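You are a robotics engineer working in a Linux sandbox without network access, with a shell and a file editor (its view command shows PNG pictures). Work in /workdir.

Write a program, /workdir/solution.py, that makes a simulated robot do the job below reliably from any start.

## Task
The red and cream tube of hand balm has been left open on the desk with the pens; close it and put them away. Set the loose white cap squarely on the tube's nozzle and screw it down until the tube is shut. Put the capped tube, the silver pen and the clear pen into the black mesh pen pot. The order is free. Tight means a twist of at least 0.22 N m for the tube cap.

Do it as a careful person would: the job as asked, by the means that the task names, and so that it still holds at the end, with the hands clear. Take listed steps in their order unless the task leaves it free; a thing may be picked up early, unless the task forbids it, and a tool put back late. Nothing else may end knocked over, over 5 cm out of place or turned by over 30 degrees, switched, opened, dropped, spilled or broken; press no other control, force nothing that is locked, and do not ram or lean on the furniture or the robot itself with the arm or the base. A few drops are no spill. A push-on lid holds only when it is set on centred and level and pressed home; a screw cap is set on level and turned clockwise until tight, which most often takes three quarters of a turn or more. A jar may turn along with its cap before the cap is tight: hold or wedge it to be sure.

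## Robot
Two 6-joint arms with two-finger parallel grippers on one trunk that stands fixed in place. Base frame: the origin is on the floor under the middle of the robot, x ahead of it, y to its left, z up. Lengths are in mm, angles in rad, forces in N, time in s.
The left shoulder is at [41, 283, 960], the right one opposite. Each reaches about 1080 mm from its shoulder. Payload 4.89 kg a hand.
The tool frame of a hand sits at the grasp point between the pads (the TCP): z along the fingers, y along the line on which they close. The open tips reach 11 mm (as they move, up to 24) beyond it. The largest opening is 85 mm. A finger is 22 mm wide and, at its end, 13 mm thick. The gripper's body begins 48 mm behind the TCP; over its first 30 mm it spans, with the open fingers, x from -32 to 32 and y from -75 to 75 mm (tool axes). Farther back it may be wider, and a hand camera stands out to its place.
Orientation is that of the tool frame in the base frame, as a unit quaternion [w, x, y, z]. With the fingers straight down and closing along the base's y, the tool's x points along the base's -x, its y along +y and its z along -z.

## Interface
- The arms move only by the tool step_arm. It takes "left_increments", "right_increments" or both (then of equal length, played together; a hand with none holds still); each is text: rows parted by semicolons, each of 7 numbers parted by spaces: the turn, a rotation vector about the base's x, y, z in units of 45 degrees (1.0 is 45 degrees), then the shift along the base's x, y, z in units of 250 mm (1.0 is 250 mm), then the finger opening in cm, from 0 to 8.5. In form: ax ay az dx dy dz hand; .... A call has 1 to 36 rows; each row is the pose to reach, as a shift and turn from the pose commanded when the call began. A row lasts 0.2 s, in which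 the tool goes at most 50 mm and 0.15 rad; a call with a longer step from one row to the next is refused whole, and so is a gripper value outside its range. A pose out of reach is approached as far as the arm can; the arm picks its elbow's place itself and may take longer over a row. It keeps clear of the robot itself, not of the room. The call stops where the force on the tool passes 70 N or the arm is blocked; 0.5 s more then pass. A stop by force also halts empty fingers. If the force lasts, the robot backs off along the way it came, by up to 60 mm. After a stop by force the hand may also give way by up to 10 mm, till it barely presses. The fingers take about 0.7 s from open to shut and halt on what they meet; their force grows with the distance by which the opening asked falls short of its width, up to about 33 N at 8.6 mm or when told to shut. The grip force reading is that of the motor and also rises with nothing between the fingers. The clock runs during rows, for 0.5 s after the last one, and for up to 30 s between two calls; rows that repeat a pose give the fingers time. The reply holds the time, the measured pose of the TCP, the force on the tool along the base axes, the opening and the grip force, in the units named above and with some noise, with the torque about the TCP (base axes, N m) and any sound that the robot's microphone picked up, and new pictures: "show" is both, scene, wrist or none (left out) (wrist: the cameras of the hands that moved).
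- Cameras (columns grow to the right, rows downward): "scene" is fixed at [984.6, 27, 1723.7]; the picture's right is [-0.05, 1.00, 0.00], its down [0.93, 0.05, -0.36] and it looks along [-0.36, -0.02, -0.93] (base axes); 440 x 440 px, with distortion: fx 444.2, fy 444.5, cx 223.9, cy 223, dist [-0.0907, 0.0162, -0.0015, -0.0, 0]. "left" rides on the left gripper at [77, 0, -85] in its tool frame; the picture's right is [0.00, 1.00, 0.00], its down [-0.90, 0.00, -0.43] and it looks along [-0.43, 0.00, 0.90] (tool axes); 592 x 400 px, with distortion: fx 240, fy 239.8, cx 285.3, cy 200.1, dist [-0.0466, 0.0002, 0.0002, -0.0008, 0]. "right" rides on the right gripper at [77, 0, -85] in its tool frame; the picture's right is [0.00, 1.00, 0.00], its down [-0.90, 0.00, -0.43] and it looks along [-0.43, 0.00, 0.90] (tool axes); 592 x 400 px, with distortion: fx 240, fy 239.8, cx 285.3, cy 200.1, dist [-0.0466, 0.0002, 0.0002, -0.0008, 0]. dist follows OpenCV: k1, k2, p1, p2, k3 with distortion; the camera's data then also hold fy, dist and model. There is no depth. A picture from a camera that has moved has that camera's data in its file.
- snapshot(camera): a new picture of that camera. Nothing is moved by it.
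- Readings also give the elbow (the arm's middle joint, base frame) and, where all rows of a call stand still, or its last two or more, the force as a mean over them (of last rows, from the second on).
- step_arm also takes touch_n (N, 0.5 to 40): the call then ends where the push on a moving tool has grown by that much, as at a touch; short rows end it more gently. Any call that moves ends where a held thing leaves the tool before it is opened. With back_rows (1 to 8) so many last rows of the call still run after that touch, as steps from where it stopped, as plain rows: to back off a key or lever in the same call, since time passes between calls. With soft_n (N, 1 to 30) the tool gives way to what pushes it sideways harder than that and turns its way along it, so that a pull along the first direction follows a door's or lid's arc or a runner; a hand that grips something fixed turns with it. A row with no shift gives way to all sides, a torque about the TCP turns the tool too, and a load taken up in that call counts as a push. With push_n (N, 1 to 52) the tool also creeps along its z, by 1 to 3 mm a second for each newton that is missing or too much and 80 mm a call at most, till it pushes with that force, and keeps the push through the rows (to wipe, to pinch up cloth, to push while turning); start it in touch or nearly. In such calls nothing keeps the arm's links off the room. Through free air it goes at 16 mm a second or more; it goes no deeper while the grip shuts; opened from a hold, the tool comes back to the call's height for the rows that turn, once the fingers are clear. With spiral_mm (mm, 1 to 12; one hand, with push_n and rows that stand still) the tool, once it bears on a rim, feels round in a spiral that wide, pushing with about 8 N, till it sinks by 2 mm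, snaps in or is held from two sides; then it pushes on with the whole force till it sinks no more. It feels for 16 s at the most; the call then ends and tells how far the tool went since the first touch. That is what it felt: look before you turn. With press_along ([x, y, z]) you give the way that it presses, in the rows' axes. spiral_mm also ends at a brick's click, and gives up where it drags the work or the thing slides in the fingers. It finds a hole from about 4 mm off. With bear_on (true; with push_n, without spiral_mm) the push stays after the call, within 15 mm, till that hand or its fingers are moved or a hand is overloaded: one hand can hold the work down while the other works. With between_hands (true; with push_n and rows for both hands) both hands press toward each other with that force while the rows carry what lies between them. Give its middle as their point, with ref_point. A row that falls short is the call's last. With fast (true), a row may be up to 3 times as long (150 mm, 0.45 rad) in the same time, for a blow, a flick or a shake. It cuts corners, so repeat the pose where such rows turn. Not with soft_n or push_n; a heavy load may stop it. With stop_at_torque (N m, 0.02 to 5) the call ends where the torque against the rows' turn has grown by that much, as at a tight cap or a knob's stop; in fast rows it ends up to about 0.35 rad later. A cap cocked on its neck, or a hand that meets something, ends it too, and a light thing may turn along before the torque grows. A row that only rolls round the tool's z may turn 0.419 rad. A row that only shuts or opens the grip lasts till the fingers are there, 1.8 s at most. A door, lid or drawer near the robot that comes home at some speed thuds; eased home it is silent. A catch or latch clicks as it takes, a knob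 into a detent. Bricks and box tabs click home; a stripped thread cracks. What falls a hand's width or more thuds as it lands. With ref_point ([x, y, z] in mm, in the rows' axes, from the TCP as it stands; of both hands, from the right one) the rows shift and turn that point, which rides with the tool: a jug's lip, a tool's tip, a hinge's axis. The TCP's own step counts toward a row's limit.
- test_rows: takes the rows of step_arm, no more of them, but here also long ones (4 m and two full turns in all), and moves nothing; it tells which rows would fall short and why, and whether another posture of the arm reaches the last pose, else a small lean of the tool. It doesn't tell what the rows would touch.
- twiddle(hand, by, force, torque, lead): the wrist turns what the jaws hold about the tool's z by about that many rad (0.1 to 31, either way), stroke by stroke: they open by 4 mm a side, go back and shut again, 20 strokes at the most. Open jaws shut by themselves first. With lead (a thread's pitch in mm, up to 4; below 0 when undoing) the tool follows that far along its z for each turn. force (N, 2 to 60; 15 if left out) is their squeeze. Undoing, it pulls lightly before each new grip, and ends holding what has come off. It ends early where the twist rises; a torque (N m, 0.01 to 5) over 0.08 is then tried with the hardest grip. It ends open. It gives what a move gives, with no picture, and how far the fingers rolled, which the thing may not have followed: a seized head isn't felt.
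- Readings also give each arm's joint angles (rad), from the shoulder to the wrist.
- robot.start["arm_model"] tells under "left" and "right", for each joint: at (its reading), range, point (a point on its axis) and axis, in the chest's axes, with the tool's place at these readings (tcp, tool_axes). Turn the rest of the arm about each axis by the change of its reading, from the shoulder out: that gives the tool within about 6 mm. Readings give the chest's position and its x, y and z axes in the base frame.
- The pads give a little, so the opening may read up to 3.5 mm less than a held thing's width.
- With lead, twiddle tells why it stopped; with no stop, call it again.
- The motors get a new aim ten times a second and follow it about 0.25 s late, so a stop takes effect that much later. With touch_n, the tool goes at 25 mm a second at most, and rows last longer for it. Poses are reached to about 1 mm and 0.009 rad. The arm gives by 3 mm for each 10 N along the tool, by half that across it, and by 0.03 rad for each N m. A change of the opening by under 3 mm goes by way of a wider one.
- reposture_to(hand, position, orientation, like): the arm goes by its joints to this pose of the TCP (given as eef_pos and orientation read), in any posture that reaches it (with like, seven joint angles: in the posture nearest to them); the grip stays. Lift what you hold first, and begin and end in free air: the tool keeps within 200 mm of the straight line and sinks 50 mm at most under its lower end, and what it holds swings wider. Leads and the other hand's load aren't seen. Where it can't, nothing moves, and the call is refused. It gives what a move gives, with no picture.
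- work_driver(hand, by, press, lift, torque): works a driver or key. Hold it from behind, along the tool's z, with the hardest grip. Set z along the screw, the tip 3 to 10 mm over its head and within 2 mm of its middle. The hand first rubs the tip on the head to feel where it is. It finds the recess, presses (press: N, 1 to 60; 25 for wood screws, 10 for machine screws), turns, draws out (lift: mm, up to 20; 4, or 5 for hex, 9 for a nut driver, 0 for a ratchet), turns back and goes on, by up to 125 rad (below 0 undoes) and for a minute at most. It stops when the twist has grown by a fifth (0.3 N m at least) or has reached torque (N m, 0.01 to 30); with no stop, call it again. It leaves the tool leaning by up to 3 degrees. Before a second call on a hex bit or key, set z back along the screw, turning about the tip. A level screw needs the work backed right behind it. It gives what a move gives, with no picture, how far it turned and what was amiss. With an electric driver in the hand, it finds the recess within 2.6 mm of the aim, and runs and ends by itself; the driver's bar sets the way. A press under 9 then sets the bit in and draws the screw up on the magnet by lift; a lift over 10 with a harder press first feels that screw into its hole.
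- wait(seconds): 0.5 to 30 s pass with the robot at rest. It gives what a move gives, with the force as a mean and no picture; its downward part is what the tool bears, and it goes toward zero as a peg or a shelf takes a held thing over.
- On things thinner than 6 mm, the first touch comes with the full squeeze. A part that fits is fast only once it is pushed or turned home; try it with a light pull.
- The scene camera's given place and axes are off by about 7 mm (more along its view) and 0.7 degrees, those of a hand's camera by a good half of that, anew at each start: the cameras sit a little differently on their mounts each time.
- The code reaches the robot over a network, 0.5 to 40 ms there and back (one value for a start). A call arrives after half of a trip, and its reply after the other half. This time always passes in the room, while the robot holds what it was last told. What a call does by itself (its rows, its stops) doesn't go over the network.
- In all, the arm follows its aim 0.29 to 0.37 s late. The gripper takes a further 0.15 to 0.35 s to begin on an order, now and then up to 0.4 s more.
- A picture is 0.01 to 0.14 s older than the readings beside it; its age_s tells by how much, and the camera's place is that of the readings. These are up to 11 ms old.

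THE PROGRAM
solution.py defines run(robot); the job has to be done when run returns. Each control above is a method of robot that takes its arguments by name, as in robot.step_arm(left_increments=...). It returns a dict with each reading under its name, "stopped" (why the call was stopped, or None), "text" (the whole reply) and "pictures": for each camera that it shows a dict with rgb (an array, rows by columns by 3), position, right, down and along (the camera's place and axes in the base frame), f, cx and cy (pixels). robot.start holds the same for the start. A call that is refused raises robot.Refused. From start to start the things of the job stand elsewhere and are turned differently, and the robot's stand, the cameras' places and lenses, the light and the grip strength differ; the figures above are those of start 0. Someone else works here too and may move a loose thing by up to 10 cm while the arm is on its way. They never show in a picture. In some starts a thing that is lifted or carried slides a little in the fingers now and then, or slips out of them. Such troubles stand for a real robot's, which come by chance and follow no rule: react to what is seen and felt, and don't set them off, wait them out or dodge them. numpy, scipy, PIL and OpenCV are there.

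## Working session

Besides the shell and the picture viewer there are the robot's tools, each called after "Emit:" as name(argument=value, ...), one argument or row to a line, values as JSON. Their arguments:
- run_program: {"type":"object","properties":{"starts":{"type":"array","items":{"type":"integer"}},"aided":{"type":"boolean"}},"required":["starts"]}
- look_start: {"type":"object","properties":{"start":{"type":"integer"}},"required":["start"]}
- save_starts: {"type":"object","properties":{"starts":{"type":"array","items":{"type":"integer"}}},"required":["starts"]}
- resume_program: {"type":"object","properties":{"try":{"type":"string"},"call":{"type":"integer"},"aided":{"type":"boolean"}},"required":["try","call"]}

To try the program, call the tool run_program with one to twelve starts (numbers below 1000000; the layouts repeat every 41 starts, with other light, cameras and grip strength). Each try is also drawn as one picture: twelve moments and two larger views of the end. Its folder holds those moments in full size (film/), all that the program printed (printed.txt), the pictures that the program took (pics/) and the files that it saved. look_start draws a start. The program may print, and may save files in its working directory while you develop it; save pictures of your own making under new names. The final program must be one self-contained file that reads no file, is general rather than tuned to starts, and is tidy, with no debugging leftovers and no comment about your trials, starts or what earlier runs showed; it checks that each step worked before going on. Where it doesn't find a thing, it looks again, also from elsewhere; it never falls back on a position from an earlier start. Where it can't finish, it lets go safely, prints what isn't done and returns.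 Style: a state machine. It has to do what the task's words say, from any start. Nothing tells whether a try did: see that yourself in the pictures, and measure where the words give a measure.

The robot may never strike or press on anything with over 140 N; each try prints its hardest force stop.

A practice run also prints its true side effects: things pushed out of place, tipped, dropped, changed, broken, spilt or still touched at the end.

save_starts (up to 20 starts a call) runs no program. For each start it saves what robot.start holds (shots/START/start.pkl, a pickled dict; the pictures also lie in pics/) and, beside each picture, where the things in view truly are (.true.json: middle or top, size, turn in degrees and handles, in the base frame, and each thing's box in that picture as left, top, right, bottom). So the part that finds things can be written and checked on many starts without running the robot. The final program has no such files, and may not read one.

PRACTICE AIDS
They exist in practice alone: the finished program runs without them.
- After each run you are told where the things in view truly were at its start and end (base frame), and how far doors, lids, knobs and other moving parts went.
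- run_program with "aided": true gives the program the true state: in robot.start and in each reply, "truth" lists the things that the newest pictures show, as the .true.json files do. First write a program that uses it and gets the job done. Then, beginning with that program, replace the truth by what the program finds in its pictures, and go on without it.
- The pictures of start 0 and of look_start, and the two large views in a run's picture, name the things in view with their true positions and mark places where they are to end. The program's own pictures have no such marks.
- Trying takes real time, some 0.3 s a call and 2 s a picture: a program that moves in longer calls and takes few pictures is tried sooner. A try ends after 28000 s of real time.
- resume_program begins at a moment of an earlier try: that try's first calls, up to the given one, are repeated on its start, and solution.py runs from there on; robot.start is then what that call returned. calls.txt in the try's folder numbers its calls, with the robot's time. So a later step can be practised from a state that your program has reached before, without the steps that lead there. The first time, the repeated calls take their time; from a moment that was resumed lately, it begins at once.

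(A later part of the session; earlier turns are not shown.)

```bash
cd /workdir; sed -n 450,560p src/70_job.py; cat src/40_arm.py src/45_move.py
```

```text
        room, arm, blocked = self.room, self.left if self.left.load else self.right, []
        for _ in range(4):
            plan = self.planner.stowing(arm, arm.load, blocked)
            if not plan:
                raise Setback("the pot can't be reached")
            stance, entry = plan
            log("stow", arm.name, stance.pose, entry)  #DEV
            arm.go(stance.pose.shifted(entry * Z), room.stowed)
            arm.check_grip()
            if self.pot_has_moved():
                continue
            if not arm.feel(-(entry - 15) * Z, 3.0, step=5.0):
                arm.feel(-15 * Z, 3.0, step=1.5)
            log("lowered", arm.pose.p - stance.pose.p)  #DEV
            if arm.pose.p[2] < stance.pose.p[2] + 35:
                room.stowed.append(arm.held)
                arm.release(stance.opening)
                arm.slide(arm.pose.shifted(70 * Z), 12.0)
                return self.look
            blocked.append(arm.held.axis * [1, 1, 0])
            arm.slide(stance.pose.shifted(entry * Z))
        raise Setback("something is in the way in the pot")

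    def pot_has_moved(self):
        room, views = self.room, [self.body.view(camera) for camera in ("scene", "left", "right")]
        for view, arm in itertools.product(views, (self.left, self.right)):
            view.hide(balls=arm.held.balls() if arm.load else ())
        before, pot = room.pot, fit_on_desk(room.pot, views)
        log("pot", room.pot, pot, [round(fit_on_desk(room.pot, [v]).score, 2) for v in views])  #DEV
        if pot.score < 0.4 or flat_distance(pot.p, before.p) > 4:
            if not any(self.find_pot(view, before.p, 180) for view in views):
                raise Setback("the pot is no longer where it was")
        return flat_distance(room.pot.p, before.p) > 4

    # ------------------------------------------------------------------------------------------ the end

    def recover(self):
        if not self.surveyed:
            return self.survey
        self.empty_hands()
        return self.look

    def empty_hands(self):
        """Back the hands off, put down what they still hold, and send them home."""
        self.body.call("wait", seconds=1.0)
        for arm in (self.right, self.left):
            if not arm.holds:
                if arm.load and self.room.catches(arm.held):
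                    self.room.stowed.append(self.planner.in_pot(arm.load, bearing(arm.held.axis), 15, 0))
                arm.release(max(arm.grip, min(arm.opening + 14, 85), 24))
            self.back_off(arm)
        for last_resort, arm in itertools.product((False, True), (self.right, self.left)):
            stance = arm.load and self.planner.laying(arm)
            if stance:
                self.set_down(stance)
            elif arm.load and last_resort:
                arm.feel((self.room.desk - arm.pose.p[2]) * Z, 3.0, step=4.0)
                arm.release(OPENING[arm.load.kind])
                self.back_off(arm)
            if not arm.load and (last_resort or arm.route(arm.stance(), arm.home)):
                arm.go(arm.home)

    @staticmethod
    def back_off(arm):
        """Lift a hand off whatever it is at."""
        def gap(stance):
            return min(stance.gap(beside=arm.other.stance().balls()), arm.MARGIN)

        if gap(arm.stance()) < arm.MARGIN:
            best = max((arm.stance().shifted(way) for way in (HOVER * Z, 110 * Z, -HOVER * arm.pose.z)), key=gap)
            arm.play(arm.line(arm.pose, best.pose, 10.0), touch_n=15)

    def undone(self):
        if not self.surveyed:
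            return ["the desk could not be surveyed"]
        room, stowed = self.room, [thing.kind for thing in self.room.stowed]
        faults = {"the tube is not shut": not any(thing.capped for thing in room.things + room.stowed),
                  "the tube is not in the pot": room.find("tube") or "tube" not in stowed,
                  "not both pens are in the pot": room.find("pen") or stowed.count("pen") < 2,
                  "the pot is not back in its place": room.pot and self.astray(room.pot)}
        return [fault for fault, applies in faults.items() if applies]

    def finish(self):
        self.send_home()
        for stance in itertools.islice(self.planner.lookouts(self.room.pot.p + 80 * Z, 220), 0, 1):  #DEV
            stance.arm.go(stance.pose); self.body.view(stance.arm.name); stance.arm.go(stance.arm.home)  #DEV
        self.report()

    def give_up(self):
        """Let go safely, as far as that can be done."""
        for _ in range(3 * self.surveyed):
            with contextlib.suppress(Setback):
                self.empty_hands()
        self.report()

    def report(self):
        undone = self.undone()
        print(f"Not done: {'; '.join(undone)}." if undone else "Done: the shut tube and both pens are in the pot.")


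def run(robot):
    Job(robot).run()
# ---------------------------------------------------------------------------------------------------- the arms

CAMERA = np.array([77.0, 0.0, -85.0])       # in the tool's axes


def tip_reach(opening):
    """How far the fingertips stand out beyond the TCP."""
    return np.sqrt(57.0 ** 2 - (opening / 2 - 6) ** 2) - 32.8


def hand_boxes(opening):
    """Boxes (low and high corner, tool axes) that cover the fingers and the gripper's body."""
    w, tip = opening / 2, tip_reach(opening)
    finger = [((-11, w, tip - 40), (11, w + 13, tip)), ((-18, w, tip - 70), (18, w + 36, tip - 38)),
              ((-12, 50, -50), (12, 75, -28))]
    mirrored = [((a[0], -b[1], a[2]), (b[0], -a[1], b[2])) for a, b in finger]
    return finger + mirrored + [((-32, -75, -85), (32, 75, -48))]


@functools.lru_cache(None)
def hand_balls(opening):
    """Points on the hand and on its camera, as spheres without a radius."""
    parts = []
    for low, high in hand_boxes(opening) + [((54, -20, -108), (100, 20, -62))]:
        steps = [np.linspace(a, b, int(np.ceil((b - a) / 14)) + 1) for a, b in zip(low, high)]
        points = np.array(list(itertools.product(*steps)))
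        parts.append(points[((points == low) | (points == high)).any(1)])
    return spheres(np.vstack(parts), 0.0)


def carried(pose, balls):
    return spheres(pose.apply(balls[:, :3]), balls[:, 3])


class Kinematics:
    """One arm's joints. The right arm is the left one mirrored."""
    SHOULDER = np.array([60.0, 420.0, 960.0])
    UPPER, FORE, WRIST_1, WRIST_2, TOOL = 425.0, 392.0, 134.0, 100.0, 242.1
    LOW = np.array([-2.9, -1.6, 0.15, -1.1, 0.17, -3.0])      # inside the limits, and off the singular poses
    HIGH = np.array([2.9, 1.9, 2.8, 4.7, 2.9, 3.0])

    def __init__(self, side):
        self.mirror = np.array([1.0, side, 1.0])
        self.shoulder = self.SHOULDER * self.mirror

    def mirrored(self, pose):
        return Pose(pose.p * self.mirror, pose.R * np.outer(self.mirror, self.mirror))

    @staticmethod
    def plane(swing):
        """The way out along the arm, and the axis of its shoulder, elbow and first wrist joint."""
        return np.array([np.cos(swing), -np.sin(swing), 0]), np.array([np.sin(swing), np.cos(swing), 0])

    def joints(self, pose, limits=True):
        """The joint angles that reach this pose, or None."""
        pose = self.mirrored(pose)
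        x, z = pose.R[:, 0], pose.z
        wrist = pose.p - self.TOOL * z - self.SHOULDER
        swing = -np.arctan2(wrist[1], wrist[0]) - np.arcsin(min(self.WRIST_1 / np.hypot(*wrist[:2]), 1))
        out, side = self.plane(swing)
        pitch = np.arctan2(-z @ out, -z[2])
        link = out * np.cos(pitch) - Z * np.sin(pitch)
        far, high = (wrist - self.WRIST_2 * link) @ np.column_stack([out, Z])
        cosine = (far ** 2 + high ** 2 - self.UPPER ** 2 - self.FORE ** 2) / (2 * self.UPPER * self.FORE)
        elbow = np.arccos(np.clip(cosine, -1, 1))
        lift = np.arctan2(far, high) - np.arctan2(self.FORE * np.sin(elbow), self.UPPER + self.FORE * np.cos(elbow))
        q = np.array([swing, lift, elbow, lift + elbow - pitch, np.arccos(np.clip(-z @ side, -1, 1)),
                      np.arctan2(x @ cross(z, link), -x @ link)])
        return q if not limits or ((q > self.LOW) & (q < self.HIGH)).all() else None

    def chain(self, q):
        """The elbow, the three wrist joints and the tool's pose."""
        out, side = self.plane(q[0])
        pitch = q[1] + q[2] - q[3]
        link = out * np.cos(pitch) - Z * np.sin(pitch)
        z = np.sin(q[4]) * (-out * np.sin(pitch) - Z * np.cos(pitch)) - np.cos(q[4]) * side
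        x = np.sin(q[5]) * cross(z, link) - np.cos(q[5]) * link
        steps = [self.SHOULDER + self.UPPER * (out * np.sin(q[1]) + Z * np.cos(q[1])),
                 self.FORE * (out * np.sin(q[1] + q[2]) + Z * np.cos(q[1] + q[2])),
                 -self.WRIST_1 * side, self.WRIST_2 * link, self.TOOL * z]
        places = np.cumsum(steps, 0)
        return places[:4] * self.mirror, self.mirrored(Pose(places[4], np.column_stack([x, cross(z, x), z])))

    def link_balls(self, q):
        """Spheres that cover the forearm, the wrist and the hand's housing."""
        (elbow, first, second, third), tool = self.chain(q)
        runs = [(elbow, first, 9, 55), (first + 0.1 * (first - second), second, 4, 58),
                (second + 0.2 * (second - third), third, 4, 54),
                (third - 20 * tool.z, tool.p - 105 * tool.z, 7, np.linspace(56, 49, 7))]
        return np.vstack([spheres(np.linspace(a, b, count), radius) for a, b, count, radius in runs])

    def line(self, a, b, step=26.0, spin=0.12):
        """Poses from a to b, one for each row: the TCP goes straight, and the tool turns as the joints would."""
        start, end = self.joints(a, limits=False), self.joints(b, limits=False)
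        count = 1
        while True:
            poses = [a] + [Pose(a.p + t * (b.p - a.p), self.chain(start + t * (end - start))[1].R)
                           for t in np.arange(1, count) / count] + [b]
            need = max(max(np.linalg.norm(v.p - u.p) / step, turned(u.R, v.R) / spin)
                       for u, v in zip(poses, poses[1:]))
            if need <= 1:
                return poses[1:]
            count = max(count + 1, int(np.ceil(count * need)))


HOVER = 45.0                # a load is carried this high, and the hand looks once more from this far over a grasp


class Arm(Kinematics):
    """One arm with its hand, what it holds, and its moves."""
    MARGIN = 15.0

    def __init__(self, body, name, side):
        super().__init__(side)
        self.body, self.name = body, name
        self.grip = 85.0            # the opening that is asked for
        self.load = None            # the held thing, in the tool's axes
        self.rest = None            # a pose of the hand in which that thing is on the desk
        self.home = Pose(np.array([480.0, 330.0 * side, 1080.0]), DOWN)

    @property
    def other(self):
        return self.body.right if self is self.body.left else self.body.left

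    @property
    def pose(self):
        w, x, y, z = self.body.readings[self.name + "_orientation"]
        return Pose(np.array(self.body.readings[self.name + "_eef_pos"], float),
                    Rotation.from_quat([x, y, z, w]).as_matrix())

    @property
    def opening(self):
        return self.body.readings[self.name + "_gripper_width"]

    @property
    def held(self):
        """The held thing where it is now."""
        return self.load.moved(self.pose @ self.load.pose)

    @property
    def holds(self):
        return self.load is not None and self.opening > 4

    def check_grip(self):
        if not self.holds:
            raise Setback(f"the {self.load.kind} has slipped out")

    def hold(self, thing):
        self.load = thing.moved(self.pose.inverse() @ thing.pose)

    # ------------------------------------------------------------------------------------------ planning

    def stance(self, pose=None, opening=None, load=None):
        """The arm at a pose, by default as it is now."""
        if pose is None:
            return Stance(self, self.pose, self.opening, self.load)
        return Stance(self, pose, self.opening if opening is None else opening, load)

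    def route(self, start, goal, but=(), beside=None, detours=0):
        """The rows of a short way from one stance to a pose that keeps clear of everything, or None.

        It tries a few plain ways to leave either end, and so many detours that are drawn by lot.
        """
        room, beside, lot = self.body.room, (beside or self.other.stance()).balls(), np.random.default_rng(0)

        def gap(pose):
            return replace(start, pose=pose).gap(but, beside)

        ends = [(start.pose.p, np.nan_to_num(gap(start.pose), neginf=0)), (goal.p, gap(goal))]

        def clear(pose):
            return gap(pose) >= min(self.MARGIN, *(g - 1.5 + 0.15 * np.linalg.norm(pose.p - p) for p, g in ends))

        def ways_out(pose):
            inward = unit((self.shoulder - pose.p) * [1, 1, 0])
            up, back, off = map(pose.shifted, (45 * Z, -70 * pose.z, 200 * Z + 130 * inward))
            further = [pose.shifted(by) for by in (110 * Z, -150 * pose.z, 110 * Z + 70 * inward)]
            further += [up.nudged(lot.normal(0, [45, 45, 45, 12, 12, 12])) for _ in range(detours)]
            ways = [[up], [back], [off], [up, off], *([p] for p in further)]
            return [[]] + [way for way in ways if min(map(gap, way)) > self.MARGIN / 2]

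        @functools.lru_cache(None)
        def leg(a, b):
            poses = self.line(a, b)
            return poses if all(map(clear, poses[len(poses) // 2:] + poses[:len(poses) // 2])) else None

        @functools.lru_cache(None)
        def cost(a, b):
            """A leg's length, with a surcharge where a load that slipped could bounce off the desk."""
            length = np.linalg.norm(b.p - a.p) + 30 * turned(a.R, b.R)
            if not start.load:
                return length
            places = np.linspace(a.apply(start.load.p), b.apply(start.load.p), 7)
            spare = room.from_edge(places) - 20 - 0.6 * (places[:, 2] - room.desk)
            return length * (1 + 10 * np.mean(1 - np.tanh(spare / 40)))

        def best(firsts, middles, lasts):
            ways = [[start.pose, *a, *m, *b[::-1], goal] for a, m, b in itertools.product(firsts, middles, lasts)]
            for way in sorted(ways, key=lambda way: sum(cost(a, b) for a, b in zip(way, way[1:]))):
                legs = list(zip(way, way[1:]))
                if all(leg(a, b) for a, b in [legs[0], legs[-1], *legs[1:-1]]):
                    return [pose for a, b in legs for pose in leg(a, b) + [b]]
            return None

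        if ends[1][1] < 0:
            return None
        return best([[]], [[]] + self.rising_ways(start, goal), [[]]) \
            or best(ways_out(start.pose), [[]] if start.load else [[], [self.home]], ways_out(goal))

    @staticmethod
    def rising_ways(start, goal):
        """Ways for a load to get up to a higher goal: at once, or else under the goal or beside it."""
        if not start.load:
            return []
        low, high = (replace(start, pose=pose).held.balls()[:, 2].min() for pose in (start.pose, goal))
        rise, besides = (high - low) * Z, [100 * heading(yaw) for yaw in range(-135, 136, 45)]
        ways = [[goal.shifted(beside - rise), goal.shifted(beside)] for beside in besides]
        ways += [[start.pose.shifted(rise + part * (goal.p - start.pose.p) * [1, 1, 0])] for part in (0, 0.25, 0.5)]
        return ways + [[goal.shifted(-rise)]] if rise[2] > 30 else []

    # ------------------------------------------------------------------------------------------ moving

    def play(self, poses, **options):
        """Run these poses as rows. Returns why they were stopped, or None."""
        base = self.pose
        for first in range(0, len(poses), 22):
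            part = poses[first:first + 22]
            rows = [(*rotvec(p.R @ base.R.T) / (np.pi / 4), *(p.p - base.p) / 250, self.grip / 10) for p in part]
            text = "; ".join(" ".join(f"{value:.5f}" for value in row) for row in rows)
            stopped = self.body.call("step_arm", **{self.name + "_increments": text}, **options)["stopped"]
            if stopped:
                return stopped
            base = part[-1]
        return None

    def follow(self, poses):
        stopped = self.play(poses + poses[-1:] * 2)
        if stopped:
            raise Setback(f"the {self.name} hand was stopped: {stopped}")
        if np.linalg.norm(self.pose.p - poses[-1].p) > 12:
            raise Setback(f"the {self.name} hand fell short of its aim")

    def go(self, goal, but=()):
        """Travel to a pose by a way that is clear."""
        if np.linalg.norm(self.pose.p - goal.p) > 2 or turned(self.pose.R, goal.R) > 0.01:
            poses = self.route(self.stance(), goal, but) or self.route(self.stance(), goal, but, detours=70)
            if poses is None:
                raise Setback(f"the {self.name} hand has no clear way")
            self.follow(poses)

    def slide(self, goal, step=20.0):
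        """A short straight move that its planner has checked."""
        self.follow(self.line(self.pose, goal, step))

    def settle(self, goal, tolerance=0.5):
        """A short straight move, repeated until the reading agrees."""
        for _ in range(3):
            if np.linalg.norm(self.pose.p - goal.p) < tolerance and turned(self.pose.R, goal.R) < 0.006:
                return
            self.slide(goal)

    def feel(self, shift, force, step=2.0):
        """Creep by this shift. Returns whether the hand touched something on the way."""
        stopped = self.play(self.line(self.pose, self.pose.shifted(shift), step), touch_n=force)
        if stopped and "force on the tool" not in stopped:
            raise Setback(f"the {self.name} hand was stopped: {stopped}")
        return bool(stopped)

    def fingers(self, opening):
        self.grip = opening
        self.play([self.pose] * 3)

    def clasp(self, thing, widths):
        """Shut the fingers on a thing, and check that they feel its width."""
        self.fingers(0.0)
        log("grip", self.opening)  #DEV
        if not widths[0] < self.opening < widths[1]:
            raise Setback(f"the {self.name} fingers missed the {thing.kind}")
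        self.hold(thing)

    def release(self, opening):
        self.load = None
        self.fingers(opening)


@dataclass
class Stance:
    """An arm as it stands, or might stand."""
    arm: Arm
    pose: Pose
    opening: float
    load: Thing = None

    @property
    def held(self):
        return self.load.moved(self.pose @ self.load.pose)

    def shifted(self, by):
        return replace(self, pose=self.pose.shifted(by))

    def balls(self):
        parts = [self.arm.link_balls(self.arm.joints(self.pose, limits=False)),
                 carried(self.pose, hand_balls(round(min(self.opening, 85))))]
        return np.vstack(parts + ([carried(self.pose, self.load.balls())] if self.load else []))

    def gap(self, but=(), beside=np.zeros((0, 4))):
        """The least gap to the room (except the things in `but`) and to the spheres beside; -inf if out of reach.

        A load also has to stay inside the desk's edge, and the cap or the open tube off the pot, lest it slip.
        """
        if self.arm.joints(self.pose) is None:
            return -np.inf
        room = self.arm.body.room
        gap = room.clearance(self.balls(), but, beside)
        if self.load:
            place = self.pose.apply(self.load.p)
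            gap = min(gap, room.from_edge(place) - 15)
            if self.load.kind in ("cap", "tube") and not self.load.capped:
                gap = min(gap, flat_distance(place, room.pot.p) - POT_RADIUS - 15)
        return gap


class Body:
    """The robot's controls, its newest readings and its cameras."""

    def __init__(self, robot):
        self.robot = robot
        self.readings = dict(robot.start)
        self.left, self.right = Arm(self, "left", 1), Arm(self, "right", -1)
        self.mounts = {camera: np.zeros(6) for camera in ("scene", "left", "right")}
        self.room = None

    def call(self, control, **arguments):
        try:
            reply = getattr(self.robot, control)(**arguments)
        except self.robot.Refused as refusal:
            raise Setback(f"{control} was refused: {refusal}") from refusal
        self.readings.update(reply)
        return reply

    def view(self, camera):
        """A new picture, with the parts of it marked that the arms cover."""
        view = View(self.call("snapshot", camera=camera)["pictures"][camera], self.mounts[camera])
        for arm in (self.left, self.right):
            solids = [arm.pose.apply(list(itertools.product(*zip(*box)))) for box in hand_boxes(arm.opening)]
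            view.hide(solids, arm.link_balls(arm.joints(arm.pose, limits=False)))
        return view
```

```bash
cd /workdir; cat src/60_plan.py
```

```text
# ---------------------------------------------------------------------------------------------------- planning

TUBE_PITCH = 6.0            # the held tube leans away from the palm, which keeps the hand's camera off the cap
TUBE_GRIP = 16.0            # where the tube is gripped, along its axis
FLAT_GRIP = (0.0, 0.0, 8.0)     # the tube's middle in the left hand's axes, when it is held by its flat sides
WITHDRAW = 46.0             # how far the left hand has to draw back to be clear of the tube
SIDE_LOOK = 95.0            # where on that axis the right fingertips are while their camera looks at the tube
POT_PLAY = 38.0             # the pot is never left farther than this from where it stood
OPENING = {"pen": 26.0, "cap": 44.0, "tube": 50.0, "pot": 24.0}
WIDTH = {"pen": (5.0, 14.0), "cap": (12.0, 28.0), "tube": (22.0, 36.0), "flat": (8.0, 22.0)}


def both_ways(*values):
    return [sign * value for value in values for sign in (1, -1) if value or sign > 0]


def rotated(items, by):
    return items and items[by % len(items):] + items[:by % len(items)]


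def tilted(yaw, degrees):
    """Straight down, swung by this angle toward a bearing."""
    return heading(yaw) * np.sin(np.radians(degrees)) - Z * np.cos(np.radians(degrees))


def grasp(arm, thing, point, yaw, tilt, side=1, opening=None):
    """The stance whose fingertips rest on the desk beside a point, pointing toward a bearing by the tilt.

    With side 1 the camera is ahead of the fingers, with -1 behind. Its load is the thing as it will be held.
    """
    opening = opening or OPENING[thing.kind]
    axes = frame(tilted(yaw, tilt), side * heading(yaw))
    tips = np.r_[point[:2], point[2] + 11 * abs(np.sin(np.radians(tilt)))]
    pose = Pose(tips - tip_reach(opening) * axes[:, 2], axes)
    return Stance(arm, pose, opening, thing.moved(pose.inverse() @ thing.pose))


class Planner:
    """Finds grasps and places that the arms can reach without touching anything else."""

    def __init__(self, body):
        self.body, self.room, self.left, self.right = body, body.room, body.left, body.right

    def on_desk(self, point):
        return np.r_[point[:2], self.room.desk]

    def free_arms(self):
        return [arm for arm in (self.left, self.right) if not arm.load]

    def beside(self, arm):
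        """Where the other arm will be: at home, unless it holds something."""
        return arm.other.stance() if arm.other.load else arm.other.stance(arm.other.home)

    def approachable(self, stance, thing, beside=None):
        """Whether the empty hand can come down to this stance from above."""
        if any(stance.arm.joints(stance.pose.shifted(up * Z)) is None for up in (0, HOVER)):
            return False
        empty, beside = replace(stance, load=None), (beside or self.beside(stance.arm)).balls()
        return all(empty.shifted(up * Z).gap([thing], beside) > need for up, need in ((6, 4.5), (22, 6), (HOVER, 8)))

    def has_way(self, stance):
        """Whether the empty hand can travel from home to the place over this stance."""
        arm = stance.arm
        return arm.route(arm.stance(arm.home, stance.opening), stance.pose.shifted(HOVER * Z), beside=self.beside(arm))

    def lookouts(self, point, distance, targets=(), way=-Z):
        """Stances from which a free hand's camera looks at a point, about this way, and sees the targets."""
        options, tilts = [], (0, 15, 30, 42)
        for arm, tilt, swing, roll in itertools.product(self.free_arms(), tilts, both_ways(0, 25), both_ways(0, 70, 150)):
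            yaw = bearing(point - arm.shoulder) + swing
            axes = frame(tilted(yaw, tilt), -heading(yaw)) @ turn(Z, roll)
            sight = axes @ unit([-0.17, 0, 1])
            eye = point - distance * sight
            cost = angle_between(sight, way) + 0.05 * abs(roll) + 0.03 * np.linalg.norm(eye - arm.pose.p)
            options.append((cost, arm.stance(Pose(eye - axes @ CAMERA, axes)), eye))
        for _, stance, eye in sorted(options, key=lambda option: option[0]):
            if all(self.room.pot_distance(np.linspace(eye, target, 30)).min() > 5 for target in targets) \
                    and stance.gap(beside=self.beside(stance.arm).balls()) > 20:
                yield stance

    # ------------------------------------------------------------------------------------------ capping

    def tube_grasp(self, tube):
        return grasp(self.left, tube, self.on_desk(tube.at(TUBE_GRIP)), bearing(tube.axis), TUBE_SLOPE + TUBE_PITCH)

    def tube_in_reach(self, tube):
        stance = self.tube_grasp(tube)
        return self.approachable(stance, tube) and self.has_way(stance)

    @staticmethod
    def over_nozzle(tube, palm, height, sideways=False):
        """The right hand on the tube's axis, with its fingertips at this place on it.

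        Its camera is opposite the left palm, or else looks at the tube from the robot's side.
        """
        axes = frame(-tube.axis, cross(palm.z, Z) if sideways else palm.z)
        return Pose(tube.at(height + tip_reach(2 * CAP_RADIUS)), axes)

    @staticmethod
    def flat_gripped(tube, palm):
        """The tube as it sits in the left hand after a quarter turn."""
        return tube.moved(Pose(palm.apply(FLAT_GRIP), frame(tube.axis, palm.z)))

    def stations(self, load):
        """Stances of the left hand that hold the tube up for the right one, the lowest and most upright first."""
        room, options = self.room, []
        for inside, y, z, yaw, pitch in itertools.product(range(60, 190, 20), range(-150, 251, 50), (85, 105, 135),
                                                          range(-125, -69, 9), (0, 5, 10, 15, 20, 25)):
            place = np.array([room.origin[0] + inside, y, room.desk + z])
            cost = pitch + 0.2 * z + ((180 - inside) / 18) ** 2 + 0.15 * max(0, 190 - flat_distance(place, room.pot.p))
            options.append((cost + 0.02 * abs(y - 80), place, yaw, pitch))
        used = set()
        for _, place, yaw, pitch in sorted(options, key=lambda option: option[0]):
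            stance = self.left.stance(Pose(place, frame(tilted(yaw, 90 - pitch), Z)), 30.0, load)
            if tuple(place[:2]) in used or self.left.joints(stance.pose) is None:
                continue
            tube = load.moved(stance.pose @ load.pose)
            flat = self.flat_gripped(tube, stance.pose)
            over = [self.right.stance(self.over_nozzle(held, stance.pose, height, sideways), 36.0)
                    for held, height, sideways in ((tube, CAP_SHUT, False), (tube, CAP_SHUT, True),
                                                   (flat, CAP_SHUT + 5, False), (tube, SIDE_LOOK + 15, True))]
            q, withdrawn = self.left.joints(stance.pose), replace(stance.shifted(-WITHDRAW * stance.pose.z), load=None)
            if q[2] > 0.35 and q[4] > 0.25 and all(self.right.joints(s.pose, limits=False)[2] > 0.42 for s in over) \
                    and all(s.gap() > 15 for s in over + [stance]) and withdrawn.gap() > 12:
                used.add(tuple(place[:2]))
                yield stance, over[-1].pose

    def cap_grasps(self, cap):
        """The right hand's grasps of the standing cap from straight above."""
        grasps = [grasp(self.right, cap, self.on_desk(cap.p), yaw, 0) for yaw in (-120, -150, -90, 180, -60, 150, -30)]
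        return [g for g in grasps if self.approachable(g, cap, self.left.stance(self.left.home))]

    def waits(self, load):
        """Stances in which the left hand can wait with the tube low over the desk."""
        for x, y, yaw in itertools.product(range(70, 320, 40), range(100, 420, 50), (-90, -50)):
            tube = lying("tube", self.room.origin + [x, y, 0], yaw, self.room.desk + HOVER)
            stance = self.left.stance(tube.pose @ load.pose.inverse(), 30.0, load)
            if self.room.from_clutter(tube.p) > 35 and stance.gap() > 15:
                yield stance

    def capping(self, cap, load):
        """Where the left hand waits with the tube, how the right one takes the cap, and where they meet; or None."""
        grasps = self.cap_grasps(cap)
        waits = [wait for wait in self.waits(load) if any(self.approachable(g, cap, wait) for g in grasps)]
        stations = list(itertools.islice(self.stations(load), 8)) if grasps else []
        for ceiling, (station, over) in itertools.product((20, 300), stations):
            waits.sort(key=lambda wait: flat_distance(wait.pose.p, station.pose.p + 170 * Y)
                       - 4 * min(self.room.from_clutter(wait.held.p), 70))
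            for wait, g in itertools.product([station] + waits[:12], grasps):
                lifted = replace(g.shifted(HOVER * Z), opening=2 * CAP_RADIUS)
                way = self.approachable(g, cap, wait) and self.right.route(lifted, over, [cap], wait)
                if way and max(pose.p[2] for pose in way) < over.p[2] + ceiling \
                        and self.left.route(wait, station.pose, [cap], replace(lifted, pose=over)):
                    return wait, g, station, over
        return None

    # ------------------------------------------------------------------------------------------ stowing

    def in_pot(self, thing, azimuth, lean, roll):
        """The thing standing in the pot and leaning on its rim toward this bearing."""
        axis = -tilted(azimuth + 180, lean)
        foot, at_rim = (TUBE_TAIL, 20.0) if thing.kind == "tube" else (-thing.length / 2, 28.0)
        offset = at_rim - (POT_HEIGHT - POT_FLOOR) * np.tan(np.radians(lean))
        place = self.room.pot.p + offset * heading(azimuth) + POT_FLOOR * Z - foot * axis
        return thing.moved(Pose(place, frame(axis, heading(azimuth + 90)) @ turn(Z, roll)))

    def stowing(self, arm, load, avoid=()):
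        """The stance in which to let the load go in the pot, and the height above it from which to lower it."""
        room, beside, now, options = self.room, self.beside(arm).balls(), arm.joints(arm.pose, limits=False), []
        taken = np.vstack([thing.balls() for thing in room.stowed] + [np.array([[0, 0, 0, 0]])])
        leans, rolls = ((12, 18, 24), (0, 180, 30, 150, -30, -150)) if load.kind == "tube" else ((11,), range(0, 360, 20))
        for azimuth, lean in itertools.product(range(-180, 180, 20), leans):
            balls = self.in_pot(load, azimuth, lean, 0).balls()
            space = min((cdist(balls[:, :3], taken[:, :3]) - balls[:, 3:] - taken[:, 3]).min(), 14)
            cost = lean - 3 * space + sum(30 * (angle_between(heading(azimuth), way) < 45) for way in avoid)
            cost += 0.4 * max(0, 70 - room.from_edge(room.pot.p + 130 * heading(azimuth)))     # where it would topple
            for roll in rolls:
                pose = self.in_pot(load, azimuth, lean, roll).pose @ load.pose.inverse()
                q = arm.joints(pose)
                if q is not None and q[4] > 0.4:
                    strain = 18 * abs(np.sin(np.radians(roll))) * (load.kind == "tube") + 4 * np.abs(q - now).max()
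                    options.append((cost + strain + 0.15 * angle_between(pose.z, -Z) + 30 * max(0, 0.6 - q[2]), pose))
        for _, pose in sorted(options, key=lambda option: option[0])[:150]:
            entry = POT_HEIGHT + 14
            if arm.stance(pose.shifted(entry * Z), 24.0, load).gap(room.stowed, beside) < 6:
                continue
            for up in (2, 5, 9, 13):
                stance = arm.stance(pose.shifted(up * Z), WIDTH[load.kind][1] + 8)
                if stance.gap(beside=beside) > 3:
                    if all(stance.shifted(h * Z).gap(beside=beside) > 10 for h in (12, 35, 70)):
                        return stance, entry - up
                    break
        return None

    def pen_lookouts(self, pen):
        return self.lookouts(pen.p, 230, pen.at([-85, 0, 85]))

    def pen_in_view(self, pen):
        return any(self.pen_lookouts(pen))

    def pen_in_reach(self, pen):
        return self.pen_in_view(pen) and self.pen_grasp(pen)

    def pen_grasp(self, pen):
        """A grasp near the button, tilted toward the tip, from which the pen can go into the pot tip first."""
        arms = sorted((self.left, self.right), key=lambda arm: flat_distance(arm.shoulder, pen.p))
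        for tilt, arm, side in itertools.product((26, 34, 18, 42), arms, (1, -1)):
            stance = grasp(arm, pen, self.on_desk(pen.at(pen.length / 2 - 34)), bearing(-pen.axis), tilt, side)
            if self.approachable(stance, pen) and self.stowing(arm, stance.load) and self.has_way(stance):
                return stance
        return None

    # ------------------------------------------------------------------------------------------ moving things

    def loose_grasps(self, thing):
        """Any grasps that serve to shift a thing on the desk, the plainest first."""
        tilts, options = both_ways(0, 12, 22, 31, 40, 48, 56), []
        if thing.kind == "pen":
            skews, places = both_ways(0, 12, 25, 38, 50, 60), both_ways(0, 20, 38, 55)
        elif thing.kind == "tube":
            skews, places = both_ways(0, 15), (TUBE_GRIP, TUBE_GRIP + 14, TUBE_GRIP - 14)
        else:
            skews, places = (0, 90, *both_ways(22, 68)) if thing.lies else range(-90, 90, 15), both_ways(0, 5)
        for skew, along, tilt, arm, side, tight in itertools.product(skews, places, tilts, self.free_arms(), (1, -1), (0, 1)):
            swing = thing.lies * (skew - 90 * round(skew / 90) * (thing.kind == "cap"))
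            cost = abs(tilt) + 2.5 * abs(swing) + 0.02 * flat_distance(arm.shoulder, thing.p) + 2 * side + 45 * tight
            cost += abs(along - places[0]) * (0.5 if thing.kind == "pen" else 3)
            options.append((cost, arm, skew, swing, along, tilt, side, OPENING[thing.kind] - 10 * tight))
        for _, arm, skew, swing, along, tilt, side, opening in sorted(options, key=lambda option: option[0]):
            yaw = bearing(thing.axis) + skew
            point = self.on_desk(thing.p + along * (heading(yaw) if thing.kind == "cap" else thing.axis))
            held = thing.moved(Pose(point, turn(Z, swing)) @ thing.pose.shifted(-point))    # the fingers line it up
            opening += 22 * abs(np.tan(np.radians(swing))) + 2 * PEN_RADIUS * (1 / np.cos(np.radians(swing)) - 1)
            stance = grasp(arm, held, point, yaw, tilt, side, opening)
            if self.approachable(stance, thing) and (not swing or self.lies_free(held, thing, 0)):
                yield stance

    def righting_grasps(self, cap):
        """Slanted grasps of a tumbled cap. Put down with the opposite slant, it is a quarter turn nearer upright."""
        yaws = [bearing(-cap.axis)] if cap.lies else range(-180, 180, 30)
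        for (tilt, side), arm, yaw in itertools.product(((35, -1), (55, 1), (28, -1), (62, 1)), self.free_arms(), yaws):
            beyond = (CAP_HEIGHT / 2 if cap.lies else CAP_RADIUS) - 0.5 - 11 * np.cos(np.radians(tilt))
            held = cap.moved(Pose(cap.p, frame(cap.axis, heading(yaw - 90))))
            stance = grasp(arm, held, self.on_desk(cap.p + beyond * heading(yaw)), yaw, tilt, side)
            if self.approachable(stance, cap):
                yield stance

    def righted(self, cap):
        """The cap as it rests after a quarter turn about its x axis."""
        height = self.room.desk + (CAP_HEIGHT / 2 if cap.lies else CAP_RADIUS)
        return cap.moved(Pose(np.r_[cap.p[:2], height], cap.pose.R @ turn(X, -90)))

    def cap_in_reach(self, cap):
        return any(self.cap_grasps(cap) if cap.upright else self.righting_grasps(cap))

    def lies_free(self, moved, thing, gap):
        balls = moved.balls()
        others = np.vstack([t.balls() for t in self.room.things if t is not thing] + [np.zeros((1, 4))])
        return min((self.room.from_clutter(balls[:, :3]) - balls[:, 3]).min(),
                   (self.room.from_edge(balls) - 25).min(), (self.room.pot_distance(balls[:, :3]) - balls[:, 3]).min(),
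                   (cdist(balls[:, :2], others[:, :2]) - balls[:, 3:] - others[:, 3]).min()) > gap

    def shifting(self, thing, wanted, attempt=0, righting=False):
        """A grasp of the thing, and a stance in which to set it down so that wanted(thing) holds; or None.

        Later attempts begin with other grasps.
        """
        room, verdicts = self.room, {}
        places = [room.origin + [x, y, 0] for x in range(50, 300, 25) for y in range(-200, 330, 25)]
        spins = range(-165, 181, 15) if thing.lies or righting else range(-90, 91, 45)
        grasps = list(itertools.islice(self.righting_grasps(thing) if righting else self.loose_grasps(thing), 16))
        for stance in filter(self.has_way, rotated(grasps, 3 * max(attempt - 1, 0))):
            arm, held = stance.arm, self.righted(stance.held) if righting else stance.held
            facing = 15 * round(bearing(held.pose.R[:, 0]) / 15)
            options = [(flat_distance(place, held.p) + 0.8 * abs(spin) + 0.8 * max(0, 110 - room.from_edge(place)),
                        index, (facing + spin) % 360) for index, place in enumerate(places) for spin in spins]
            for _, index, yaw in sorted(options):
                laid, key = self.relaid(held, places[index], yaw), (index, yaw * held.lies)
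                down = replace(stance, pose=laid.pose @ stance.load.pose.inverse())
                q = arm.joints(down.pose)
                if q is None or q[2] < 0.4 or not verdicts.get(key, True) or not self.approachable(down, thing):
                    continue
                verdicts[key] = verdicts.get(key) or self.suits(laid, thing, wanted)
                start = replace(stance.shifted(HOVER * Z), opening=WIDTH[thing.kind][1])
                if verdicts[key] and arm.route(start, down.pose.shifted(HOVER * Z), [thing], self.beside(arm)):
                    return stance, down
        return None

    def blockers(self, thing):
        """The things without which this one could be grasped, each with a test of whether it is out of the way."""
        for other in [other for other in self.room.things if other is not thing]:
            if cdist(other.balls()[:, :2], thing.balls()[:, :2]).min() < 70:
                with self.room.supposing(other, None):
                    stance = next(self.loose_grasps(thing), None)
                if stance:
                    yield other, lambda _, stance=stance: self.approachable(stance, thing)

    def nudging(self, home, distances, things, attempt=0, away=None):
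        """A pinch of the pot's rim, and a shift of the pot that leaves these things in reach; or None.

        The pot is to end at one of these distances from its home, at the first if possible, and farther from `away`.
        """
        room, pot, pinches = self.room, self.room.pot, []
        for tilt, side, arm, yaw, across in itertools.product((0, 15, 30), (1, -1), (self.left, self.right),
                                                              range(0, 360, 20), (90, -90)):
            rim = pot.at(POT_HEIGHT - 22) + (POT_RADIUS - 1) * heading(yaw + across)
            pinches += filter(lambda pinch: self.approachable(pinch, pot), [grasp(arm, pot, rim, yaw, tilt, side)])
        loose = np.vstack([thing.balls() for thing in room.things] + [np.zeros((1, 4))])
        rings = [circle(home, np.eye(3), distance, 16) for distance in distances]
        for place in itertools.chain(*(sorted(ring, key=lambda p: flat_distance(p, pot.p)) for ring in rings)):
            way, moved = np.linspace(pot.p, place, 9), standing("pot", place, room.desk)
            gaps = np.minimum.reduce([(cdist(way[:, :2], loose[:, :2]) - loose[:, 3]).min(1),
                                      room.from_clutter(way), room.from_edge(way)]) - POT_RADIUS
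            if gaps.min() < min(gaps[0], 8) or gaps[-1] < 8 \
                    or away and flat_distance(place, away.p) < flat_distance(pot.p, away.p) + 8:
                continue
            with room.supposing(pot, moved):
                fit = [pinch for pinch in pinches if self.approachable(pinch.shifted(place - pot.p), moved)]
                if not fit or not all(any(itertools.islice(self.loose_grasps(thing), 5, 6)) for thing in things):
                    continue
            for pinch in filter(self.has_way, rotated(fit, 7 * attempt)):
                return pinch, place - pot.p
        return None

    def laying(self, arm):
        """A stance in which the hand can put its load down on a free part of the desk, or None."""
        room, held, resting = self.room, arm.held, arm.load.moved(arm.rest @ arm.load.pose)
        places = [room.origin + [x, y, 0] for x in range(70, 300, 30) for y in range(-200, 330, 30)]
        options = []
        for place, yaw in itertools.product(places, range(-180, 180, 30)):
            pose = self.relaid(resting, place, yaw).pose @ arm.load.pose.inverse()
            cost = flat_distance(place, held.p) + 40 * turned(pose.R, arm.pose.R) + 1.5 * max(0, 130 - room.from_edge(place))
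            options.append((cost, place, yaw, pose))
        for _, place, yaw, pose in sorted(options, key=lambda option: option[0]):
            stance = arm.stance(pose, OPENING[held.kind], arm.load)
            if self.lies_free(self.relaid(resting, place, yaw), None, 30) \
                    and self.approachable(stance, None, arm.other.stance()) \
                    and arm.route(arm.stance(), pose.shifted(HOVER * Z)):
                return stance
        return None

    @staticmethod
    def relaid(thing, place, yaw):
        """The thing at another place, turned about the vertical until its x axis has this bearing."""
        spin = turn(Z, yaw - bearing(thing.pose.R[:, 0]))
        return thing.moved(Pose(np.r_[place[:2], thing.p[2]], spin @ thing.pose.R))

    def suits(self, laid, thing, wanted):
        """Whether the thing, laid like this, would lie free and be as wanted, even if it came to rest a little off."""
        if not self.lies_free(laid, thing, 22):
            return False
        for x, y, spin in ((0, 0, 0), (5, 5, 4), (5, -5, -4), (-6, 0, 0)):
            moved = laid.moved(Pose(laid.p + [x, y, 0], turn(Z, spin) @ laid.pose.R))
            with self.room.supposing(thing, moved):
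                if not wanted(moved):
                    return False
        return True
```

```bash
cd /workdir; cat src/50_find.py src/10_view.py
```

```text
# ---------------------------------------------------------------------------------------------------- finding

class Map:
    """A square of a picture, laid flat at some height and seen from above; rows run along x, columns along y."""

    def __init__(self, view, centre, half, step):
        self.step = step
        span = np.arange(-round(half / step), round(half / step) + 1) * step
        self.points = grid(np.array(centre, float), X, Y, span, span)
        self.rgb, self.seen = view.sample(self.points)

    def mean(self, values, along, across):
        """The mean over boxes of this size, which lie along the columns."""
        return cv2.blur(values, (self.cells(along), self.cells(across)))

    def filled(self, values):
        """The values, with their median where the room isn't seen."""
        return np.where(self.seen, values, np.median(values[self.seen]) if self.seen.any() else 0).astype(np.float32)

    def cells(self, length):
        return 2 * int(length / self.step / 2) + 1

    def ahead(self, values, along=0.0, across=0.0):
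        return np.roll(values, (-round(across / self.step), -round(along / self.step)), (0, 1))

    def disc(self, diameter):
        return cv2.getStructuringElement(cv2.MORPH_ELLIPSE, (self.cells(diameter),) * 2)

    def peaks(self, score, least):
        """The places where the score has a peak of at least this height, the highest first."""
        found = (score == ndimage.maximum_filter(score, self.cells(14))) & (score > least)
        return self.points[found][np.argsort(-score[found])]

    def sweep(self, layers, allowed, response, yaws):
        """The best score, place and bearing of a pattern that `response` looks for along the columns."""
        size, best = self.seen.shape, (-np.inf, None, None)
        stack = np.dstack([allowed, *layers]).astype(np.float32)
        for yaw in yaws:
            warp = cv2.getRotationMatrix2D(((size[0] - 1) / 2,) * 2, 90 - yaw, 1)
            inside, *turned_layers = cv2.split(cv2.warpAffine(stack, warp, size))
            score = np.where(inside > 0.5, response(*turned_layers), -np.inf)
            row, column = np.unravel_index(score.argmax(), size)
            if score[row, column] > best[0]:
                v, u = cv2.invertAffineTransform(warp) @ [column, row, 1]
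                best = (float(score[row, column]), self.points[0, 0] + self.step * np.array([u, v, 0]), yaw)
        return best


def find_desk(views, height):
    """The desk's origin: the shift of the furniture model that best explains where bare wood is seen."""
    step, votes = 3.0, 0.0
    points = grid(np.array([0, 0, height]), X, Y, np.arange(450, 1250, step), np.arange(-650, 650, step))
    for view in views:
        rgb, seen = view.sample(points)
        colour = greyness(rgb)
        wood = np.percentile(colour[seen & (np.abs(points[..., 1]) < 200) & (points[..., 0] > 750)], 30)
        votes = votes + seen * np.clip((wood + 0.3 - colour) / 0.15, -1, 1)
    model = grid(Z, X, Y, np.arange(-60, 400, step), np.arange(-450, 450, step))
    bare = (model[..., 0] > 0) & (Room.box_distances(model, Room.FURNITURE[Room.FLAT]).min(-1) > 0)
    match = cv2.matchTemplate(np.float32(votes), np.float32(2.0 * bare - 1), cv2.TM_CCORR)
    row, column = np.unravel_index(match.argmax(), match.shape)
    return points[row, column] - model[0, 0] * [1, 1, 0]


def best_of(things, least):
    return max((thing for thing in things if thing.score > least), key=lambda thing: thing.score, default=None)


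def on_desk(room, top):
    """The places of a map where a loose thing can lie: on the bare desk or on the mouse pad."""
    local = top.points - room.origin
    return top.seen & (local[..., 0] > 0) & (local[..., 0] < 420) & (room.from_clutter(top.points, 5) > 4) \
        & (local[..., 1] > -380) & (local[..., 1] < 550)


def apart(top, known, gap):
    """The places of a map that are this far from the known things."""
    free = np.ones(top.seen.shape, np.uint8)
    for thing in known:
        for *point, radius in thing.balls():
            row, column = np.round((point - top.points[0, 0])[:2] / top.step).astype(int)
            cv2.circle(free, (int(column), int(row)), round((radius + gap) / top.step), 0, -1)
    return free > 0


def spot_tube(view, room, centre, half, step):
    """The lying tube, by its red band between two cream ones, and whether it has its cap on."""
    top = Map(view, np.r_[centre[:2], room.desk + 12], half, step)

    def response(light, red):
        front, middle, rear = (top.ahead(top.mean(light, size, 14), at) for at, size in ((28, 20), (0, 22), (-24, 10)))
        beside = np.maximum(*(top.ahead(top.mean(light, 20, 6), 28, side) for side in (-19, 19)))
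        band, seam = top.mean(red, 22, 16), top.ahead(top.mean(red, 6, 22), -38)
        cream = np.maximum(*(top.ahead(top.mean(red, 10, 14), at) for at in (28, -24)))
        return np.minimum.reduce([front - middle, rear - middle, 1.5 * (band - cream)]) \
            + 0.3 * np.minimum(front - beside, 1) + 0.5 * np.minimum(seam - cream, 1)

    score, place, yaw = top.sweep([lightness(top.rgb), crimson(top.rgb)], on_desk(room, top), response,
                                  range(0, 360, 8))
    if score < 0.6:
        return None
    tube = fit_on_desk(lying("tube", place, yaw, room.desk), [view])
    if measure_rim(tube, [view]):
        tube = fit_on_desk(replace(tube, capped=True), [view])
    return tube if tube.score > 0.5 else None


def whiteness(view, cap):
    """How much lighter than its surroundings the lightest part of the cap is, less any tint."""
    rings = np.array([circle(cap.p, view.pose.R, radius, 16) for radius in (3, 6, 9, 11, 19, 21)])
    rgb = view.sample(rings)[0]
    inside = rgb[:4].reshape(-1, 3)
    lightest = inside[np.argsort(lightness(inside))[-12:]].mean(0)
    return lightness(lightest) - np.median(lightness(rgb[4:])) - 2 * np.ptp(log_colours(lightest))


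def spot_cap(view, room, centre, half, step, known):
    """The cap: a white patch or ring of its size and outline that isn't part of a known thing."""
    top = Map(view, np.r_[centre[:2], room.desk + 11], half, step)
    white = top.filled(np.log(top.rgb.min(-1) + 8) + greyness(top.rgb))
    patch = cv2.morphologyEx(white, cv2.MORPH_OPEN, top.disc(13))
    score = cv2.GaussianBlur(patch - cv2.morphologyEx(patch, cv2.MORPH_OPEN, top.disc(44)), (0, 0), 5 / step)
    for place in top.peaks(score * (on_desk(room, top) & apart(top, known, 7)), 0.3)[:6]:
        cap = fit_on_desk(standing("cap", place, room.desk), [view])
        if whiteness(view, cap) > 0.4:
            cap = cap if cap.score > 0.9 else fit_cap(cap, [view], room.desk)
            if cap.score > 0.72:
                return cap
    return None


def pen_colour(rgb):
    """How much a colour differs from the wood's as a pen's does: greyer, and often lighter."""
    return greyness(rgb) + 0.25 * lightness(rgb)


def spot_pens(view, room, centre, half, step, known):
    """Pens, as straight grey ridges with wood on both sides; which end is which is left open.

    A faint or partly hidden ridge only counts while a pen is unaccounted for.
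    """
    top = Map(view, np.r_[centre[:2], room.desk + PEN_RADIUS], half, step)
    colour, allowed, pens = pen_colour(top.rgb), on_desk(room, top), []

    def response(colour, usable):
        line = top.mean(colour, 6, 5)
        ridge = line - np.maximum(top.ahead(line, 0, -9), top.ahead(line, 0, 9))
        return top.mean(np.clip(ridge, -0.1, 0.45) * usable, 130, 0)

    listed = len(room.find("pen"))
    for count in range(listed, 2):
        usable = allowed & apart(top, [*known, *pens], 3)
        score, place, yaw = top.sweep([colour, usable], allowed, response, range(0, 180, 4))
        if score < (0.17 if count + sum(thing.kind == "pen" for thing in room.stowed) < 2 else 0.33):
            break
        pens.append(lying("pen", place, yaw, room.desk, length=PEN_LENGTH, score=score))
    return pens


def spot_things(view, room, centre, half):
    """The loose things in a picture that the room doesn't list yet."""
    found = [] if room.find("tube") else [spot_tube(view, room, centre, half, 2.5)]
    known = room.things + room.phantoms + [thing for thing in found if thing]
    if not any(thing.capped or thing.kind == "cap" for thing in known + room.stowed if thing not in room.phantoms):
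        found.append(spot_cap(view, room, centre, half, 2.0, known))
    found = [thing for thing in found if thing]
    return found + spot_pens(view, room, centre, half, 2.5, known + found)


def spot_pot(view, room, centre, half, step):
    """The pot: of the places with a grey floor under a grey ring, the one where its outline fits best."""
    floor, rim = (Map(view, np.r_[centre[:2], room.desk + h], half, step) for h in (POT_FLOOR, POT_HEIGHT))
    radius = np.hypot(*np.mgrid[-50:50.1:step, -50:50.1:step])
    score = 0.0
    for top, inner, outer in ((floor, (0, 37), (43, 49)), (rim, (37, 41), (43, 48))):
        inside, outside = (np.float32((radius >= a) & (radius <= b)) for a, b in (inner, outer))
        score = score + cv2.filter2D(top.filled(greyness(top.rgb)), -1, inside / inside.sum() - outside / outside.sum())
    score = score * (room.from_clutter(floor.points) > 30) * (room.from_edge(floor.points) > 10)
    pots = [standing("pot", place, room.desk) for place in floor.peaks(score, 0.2)[:5]] + [room.pot]
    return best_of([fit_on_desk(fit_on_desk(pot, [view]), [view]) for pot in pots if pot], 0.55)


# ---------------------------------------------------------------------------------------------------- pictures

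class View:
    """A picture with its camera's pose, put right by the mount error (shift and turn in the camera's axes)."""
    FAR = 5000.0

    def __init__(self, picture, mount=np.zeros(6)):
        axes = frame(np.array(picture["along"], float), np.array(picture["right"], float))
        self.given = Pose(np.array(picture["position"], float), axes)
        self.pose = self.given.nudged(mount)
        self.K = np.array([[picture["f"], 0, picture["cx"]], [0, picture.get("fy", picture["f"]), picture["cy"]],
                           [0, 0, 1]], float)
        self.dist = np.array(picture.get("dist", np.zeros(5)), float)
        rgb = np.asarray(picture["rgb"], np.float32)
        self.rgb = rgb * (45.0 / np.median(rgb[..., 1])) ** 0.5
        self.cover = np.full(rgb.shape[:2], 2 * self.FAR, np.float32)       # the depth of what blocks the view

    def hide(self, solids=(), balls=()):
        """Mark what is covered by convex solids, given by their corners, and by spheres."""
        discs = [circle(ball[:3], frame(ball[:3] - self.pose.p, self.pose.R[:, 0]), ball[3], 12) for ball in balls]
        for corners in [*solids, *discs]:
            depth = self.depth(corners).min()
            if depth > 10:
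                hull = cv2.convexHull(np.int32(np.round(self.project(corners))))
                self.cover = np.minimum(self.cover, cv2.fillConvexPoly(self.cover.copy(), hull, depth))

    def depth(self, points):
        return (points - self.pose.p) @ self.pose.z

    def project(self, points):
        q = (np.asarray(points, float) - self.pose.p) @ self.pose.R
        depth = np.maximum(q[..., 2], 1e-3)
        x, y = np.clip(q[..., 0] / depth, -1.9, 1.9), np.clip(q[..., 1] / depth, -1.9, 1.9)
        k1, k2, p1, p2, k3 = self.dist
        r = np.minimum(x * x + y * y, 3.6)
        gain = 1 + r * (k1 + r * (k2 + r * k3))
        u = x * gain + 2 * p1 * x * y + p2 * (r + 2 * x * x)
        v = y * gain + p1 * (r + 2 * y * y) + 2 * p2 * x * y
        return np.stack([self.K[0, 0] * u + self.K[0, 2], self.K[1, 1] * v + self.K[1, 2]], -1)

    def rays(self, pixels):
        """Directions in the camera's own axes."""
        flat = cv2.undistortPoints(np.asarray(pixels, float).reshape(-1, 1, 2), self.K, self.dist).reshape(-1, 2)
        return np.column_stack([flat, np.ones(len(flat))])

    def colours(self, pixels, depth=FAR):
        """The colours at a 2-D array of pixels, and where the view is free down to that depth."""
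        u, v = pixels[..., 0].astype(np.float32), pixels[..., 1].astype(np.float32)
        seen = cv2.remap(self.cover, u, v, cv2.INTER_NEAREST, borderValue=0) > depth
        return cv2.remap(self.rgb, u, v, cv2.INTER_LINEAR, borderMode=cv2.BORDER_REPLICATE), seen

    def sample(self, points):
        return self.colours(self.project(points))


def log_colours(rgb):
    return np.moveaxis(np.log(rgb + 8.0), -1, 0)


def lightness(rgb):
    """High on white and cream, low on wood, red and black."""
    _, g, b = log_colours(rgb)
    return (g + b) / 2


def greyness(rgb):
    """Near 0 on white, grey and black, well under 0 on wood."""
    r, _, b = log_colours(rgb)
    return b - r


def crimson(rgb):
    """High on the tube's red, near 0 on wood and on grey."""
    r, g, b = log_colours(rgb)
    return r + b - 2 * g


def meet_plane(pose, rays, height):
    d = rays @ pose.R.T
    return pose.p + d * ((height - pose.p[2]) / d[:, 2])[:, None]


def grain(view, points, scale):
    """The desk's fine texture at these points as an 8-bit picture, and where it is well inside the view."""
    rgb, seen = view.sample(points)
    level = cv2.GaussianBlur(np.log(rgb.sum(-1) + 20), (0, 0), scale)
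    detail = level - cv2.GaussianBlur(level, (0, 0), 7)
    detail /= np.sqrt(cv2.GaussianBlur(detail ** 2, (0, 0), 10)) + 0.02
    return np.clip(128 + 60 * detail, 0, 255).astype(np.uint8), ndimage.binary_erosion(seen, iterations=12)


def match_grain(a, b, points, scale=1.2):
    """Rays of views a and b that meet at the same spots of the desk; points is a grid on its surface."""
    (first, inside_a), (second, inside_b) = grain(a, points, scale), grain(b, points, scale)
    inside = (inside_a & inside_b).astype(np.uint8)
    corners = cv2.goodFeaturesToTrack(first, 250, 0.02, 9, mask=inside, blockSize=9)
    if corners is None:
        return np.zeros((0, 3)), np.zeros((0, 3))
    there, found, _ = cv2.calcOpticalFlowPyrLK(first, second, corners, None, winSize=(25, 25), maxLevel=2)
    back, _, _ = cv2.calcOpticalFlowPyrLK(second, first, there, None, winSize=(25, 25), maxLevel=2)
    good = (found.ravel() == 1) & (np.linalg.norm(back - corners, axis=-1).ravel() < 0.4)
    if not good.any():
        return np.zeros((0, 3)), np.zeros((0, 3))
    du, dv = points[0, 1] - points[0, 0], points[1, 0] - points[0, 0]
    spots = [points[0, 0] + np.outer(c[good, 0, 0], du) + np.outer(c[good, 0, 1], dv) for c in (corners, there)]
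    return a.rays(a.project(spots[0])), b.rays(b.project(spots[1]))


def calibrate(views, hands, centre, height):
    """The mount errors of the hand cameras and the desk's height that make all views agree on the desk's grain.

    hands[i] is 0 or 1 and tells which camera took views[i]. Returns the two mounts, the height and the misfit.
    """
    x = np.r_[np.zeros(12), height]
    spread = np.r_[np.tile([4, 4, 4, 0.4, 0.4, 0.4], 2), 30]
    for softness in (1.5, 0.5, 0.35):
        points = grid(np.r_[centre[:2], x[12]], X, Y, np.arange(-170, 190.0), np.arange(-260, 260.0))
        pairs = [(i, j, *match_grain(views[i], views[j], points))
                 for i, j in itertools.combinations(range(len(views)), 2)
                 if hands[i] == hands[j] or j - i == hands.count(0)]

        def misfit(x):
            poses = [v.given.nudged(x[6 * h:6 * h + 6]) for v, h in zip(views, hands)]
            gaps = [(meet_plane(poses[i], a, x[12]) - meet_plane(poses[j], b, x[12]))[:, :2].ravel()
                    for i, j, a, b in pairs]
            return np.concatenate(gaps + [0.5 * (x - np.r_[np.zeros(12), height]) / spread])

        fit = least_squares(misfit, x, loss="cauchy", f_scale=softness, x_scale=spread, max_nfev=25)
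        x = fit.x
        for view, hand in zip(views, hands):
            view.pose = view.given.nudged(x[6 * hand:6 * hand + 6])
    return x[:6], x[6:12], x[12], np.median(np.abs(fit.fun))


def align_scene(scene, views, centre):
    """The scene camera's mount error, from the desk's grain as the calibrated hand views show it."""
    mount, spread = np.zeros(6), np.array([7, 7, 12, 0.7, 0.7, 0.7])
    points = grid(centre, X, Y, np.arange(-190, 220.0, 1.6), np.arange(-330, 330.0, 1.6))
    for softness in (3.0, 1.0, 0.7):
        pairs = [(view, *match_grain(scene, view, points, scale=1.6)) for view in views]
        rays = np.vstack([a for _, a, _ in pairs])
        spots = np.vstack([meet_plane(view.pose, b, centre[2]) for view, _, b in pairs])

        def misfit(x):
            return np.r_[(meet_plane(scene.given.nudged(x), rays, centre[2]) - spots)[:, :2].ravel(), x / spread]

        mount = least_squares(misfit, mount, loss="cauchy", f_scale=softness, x_scale=spread, max_nfev=25).x
        scene.pose = scene.given.nudged(mount)
    return mount
```

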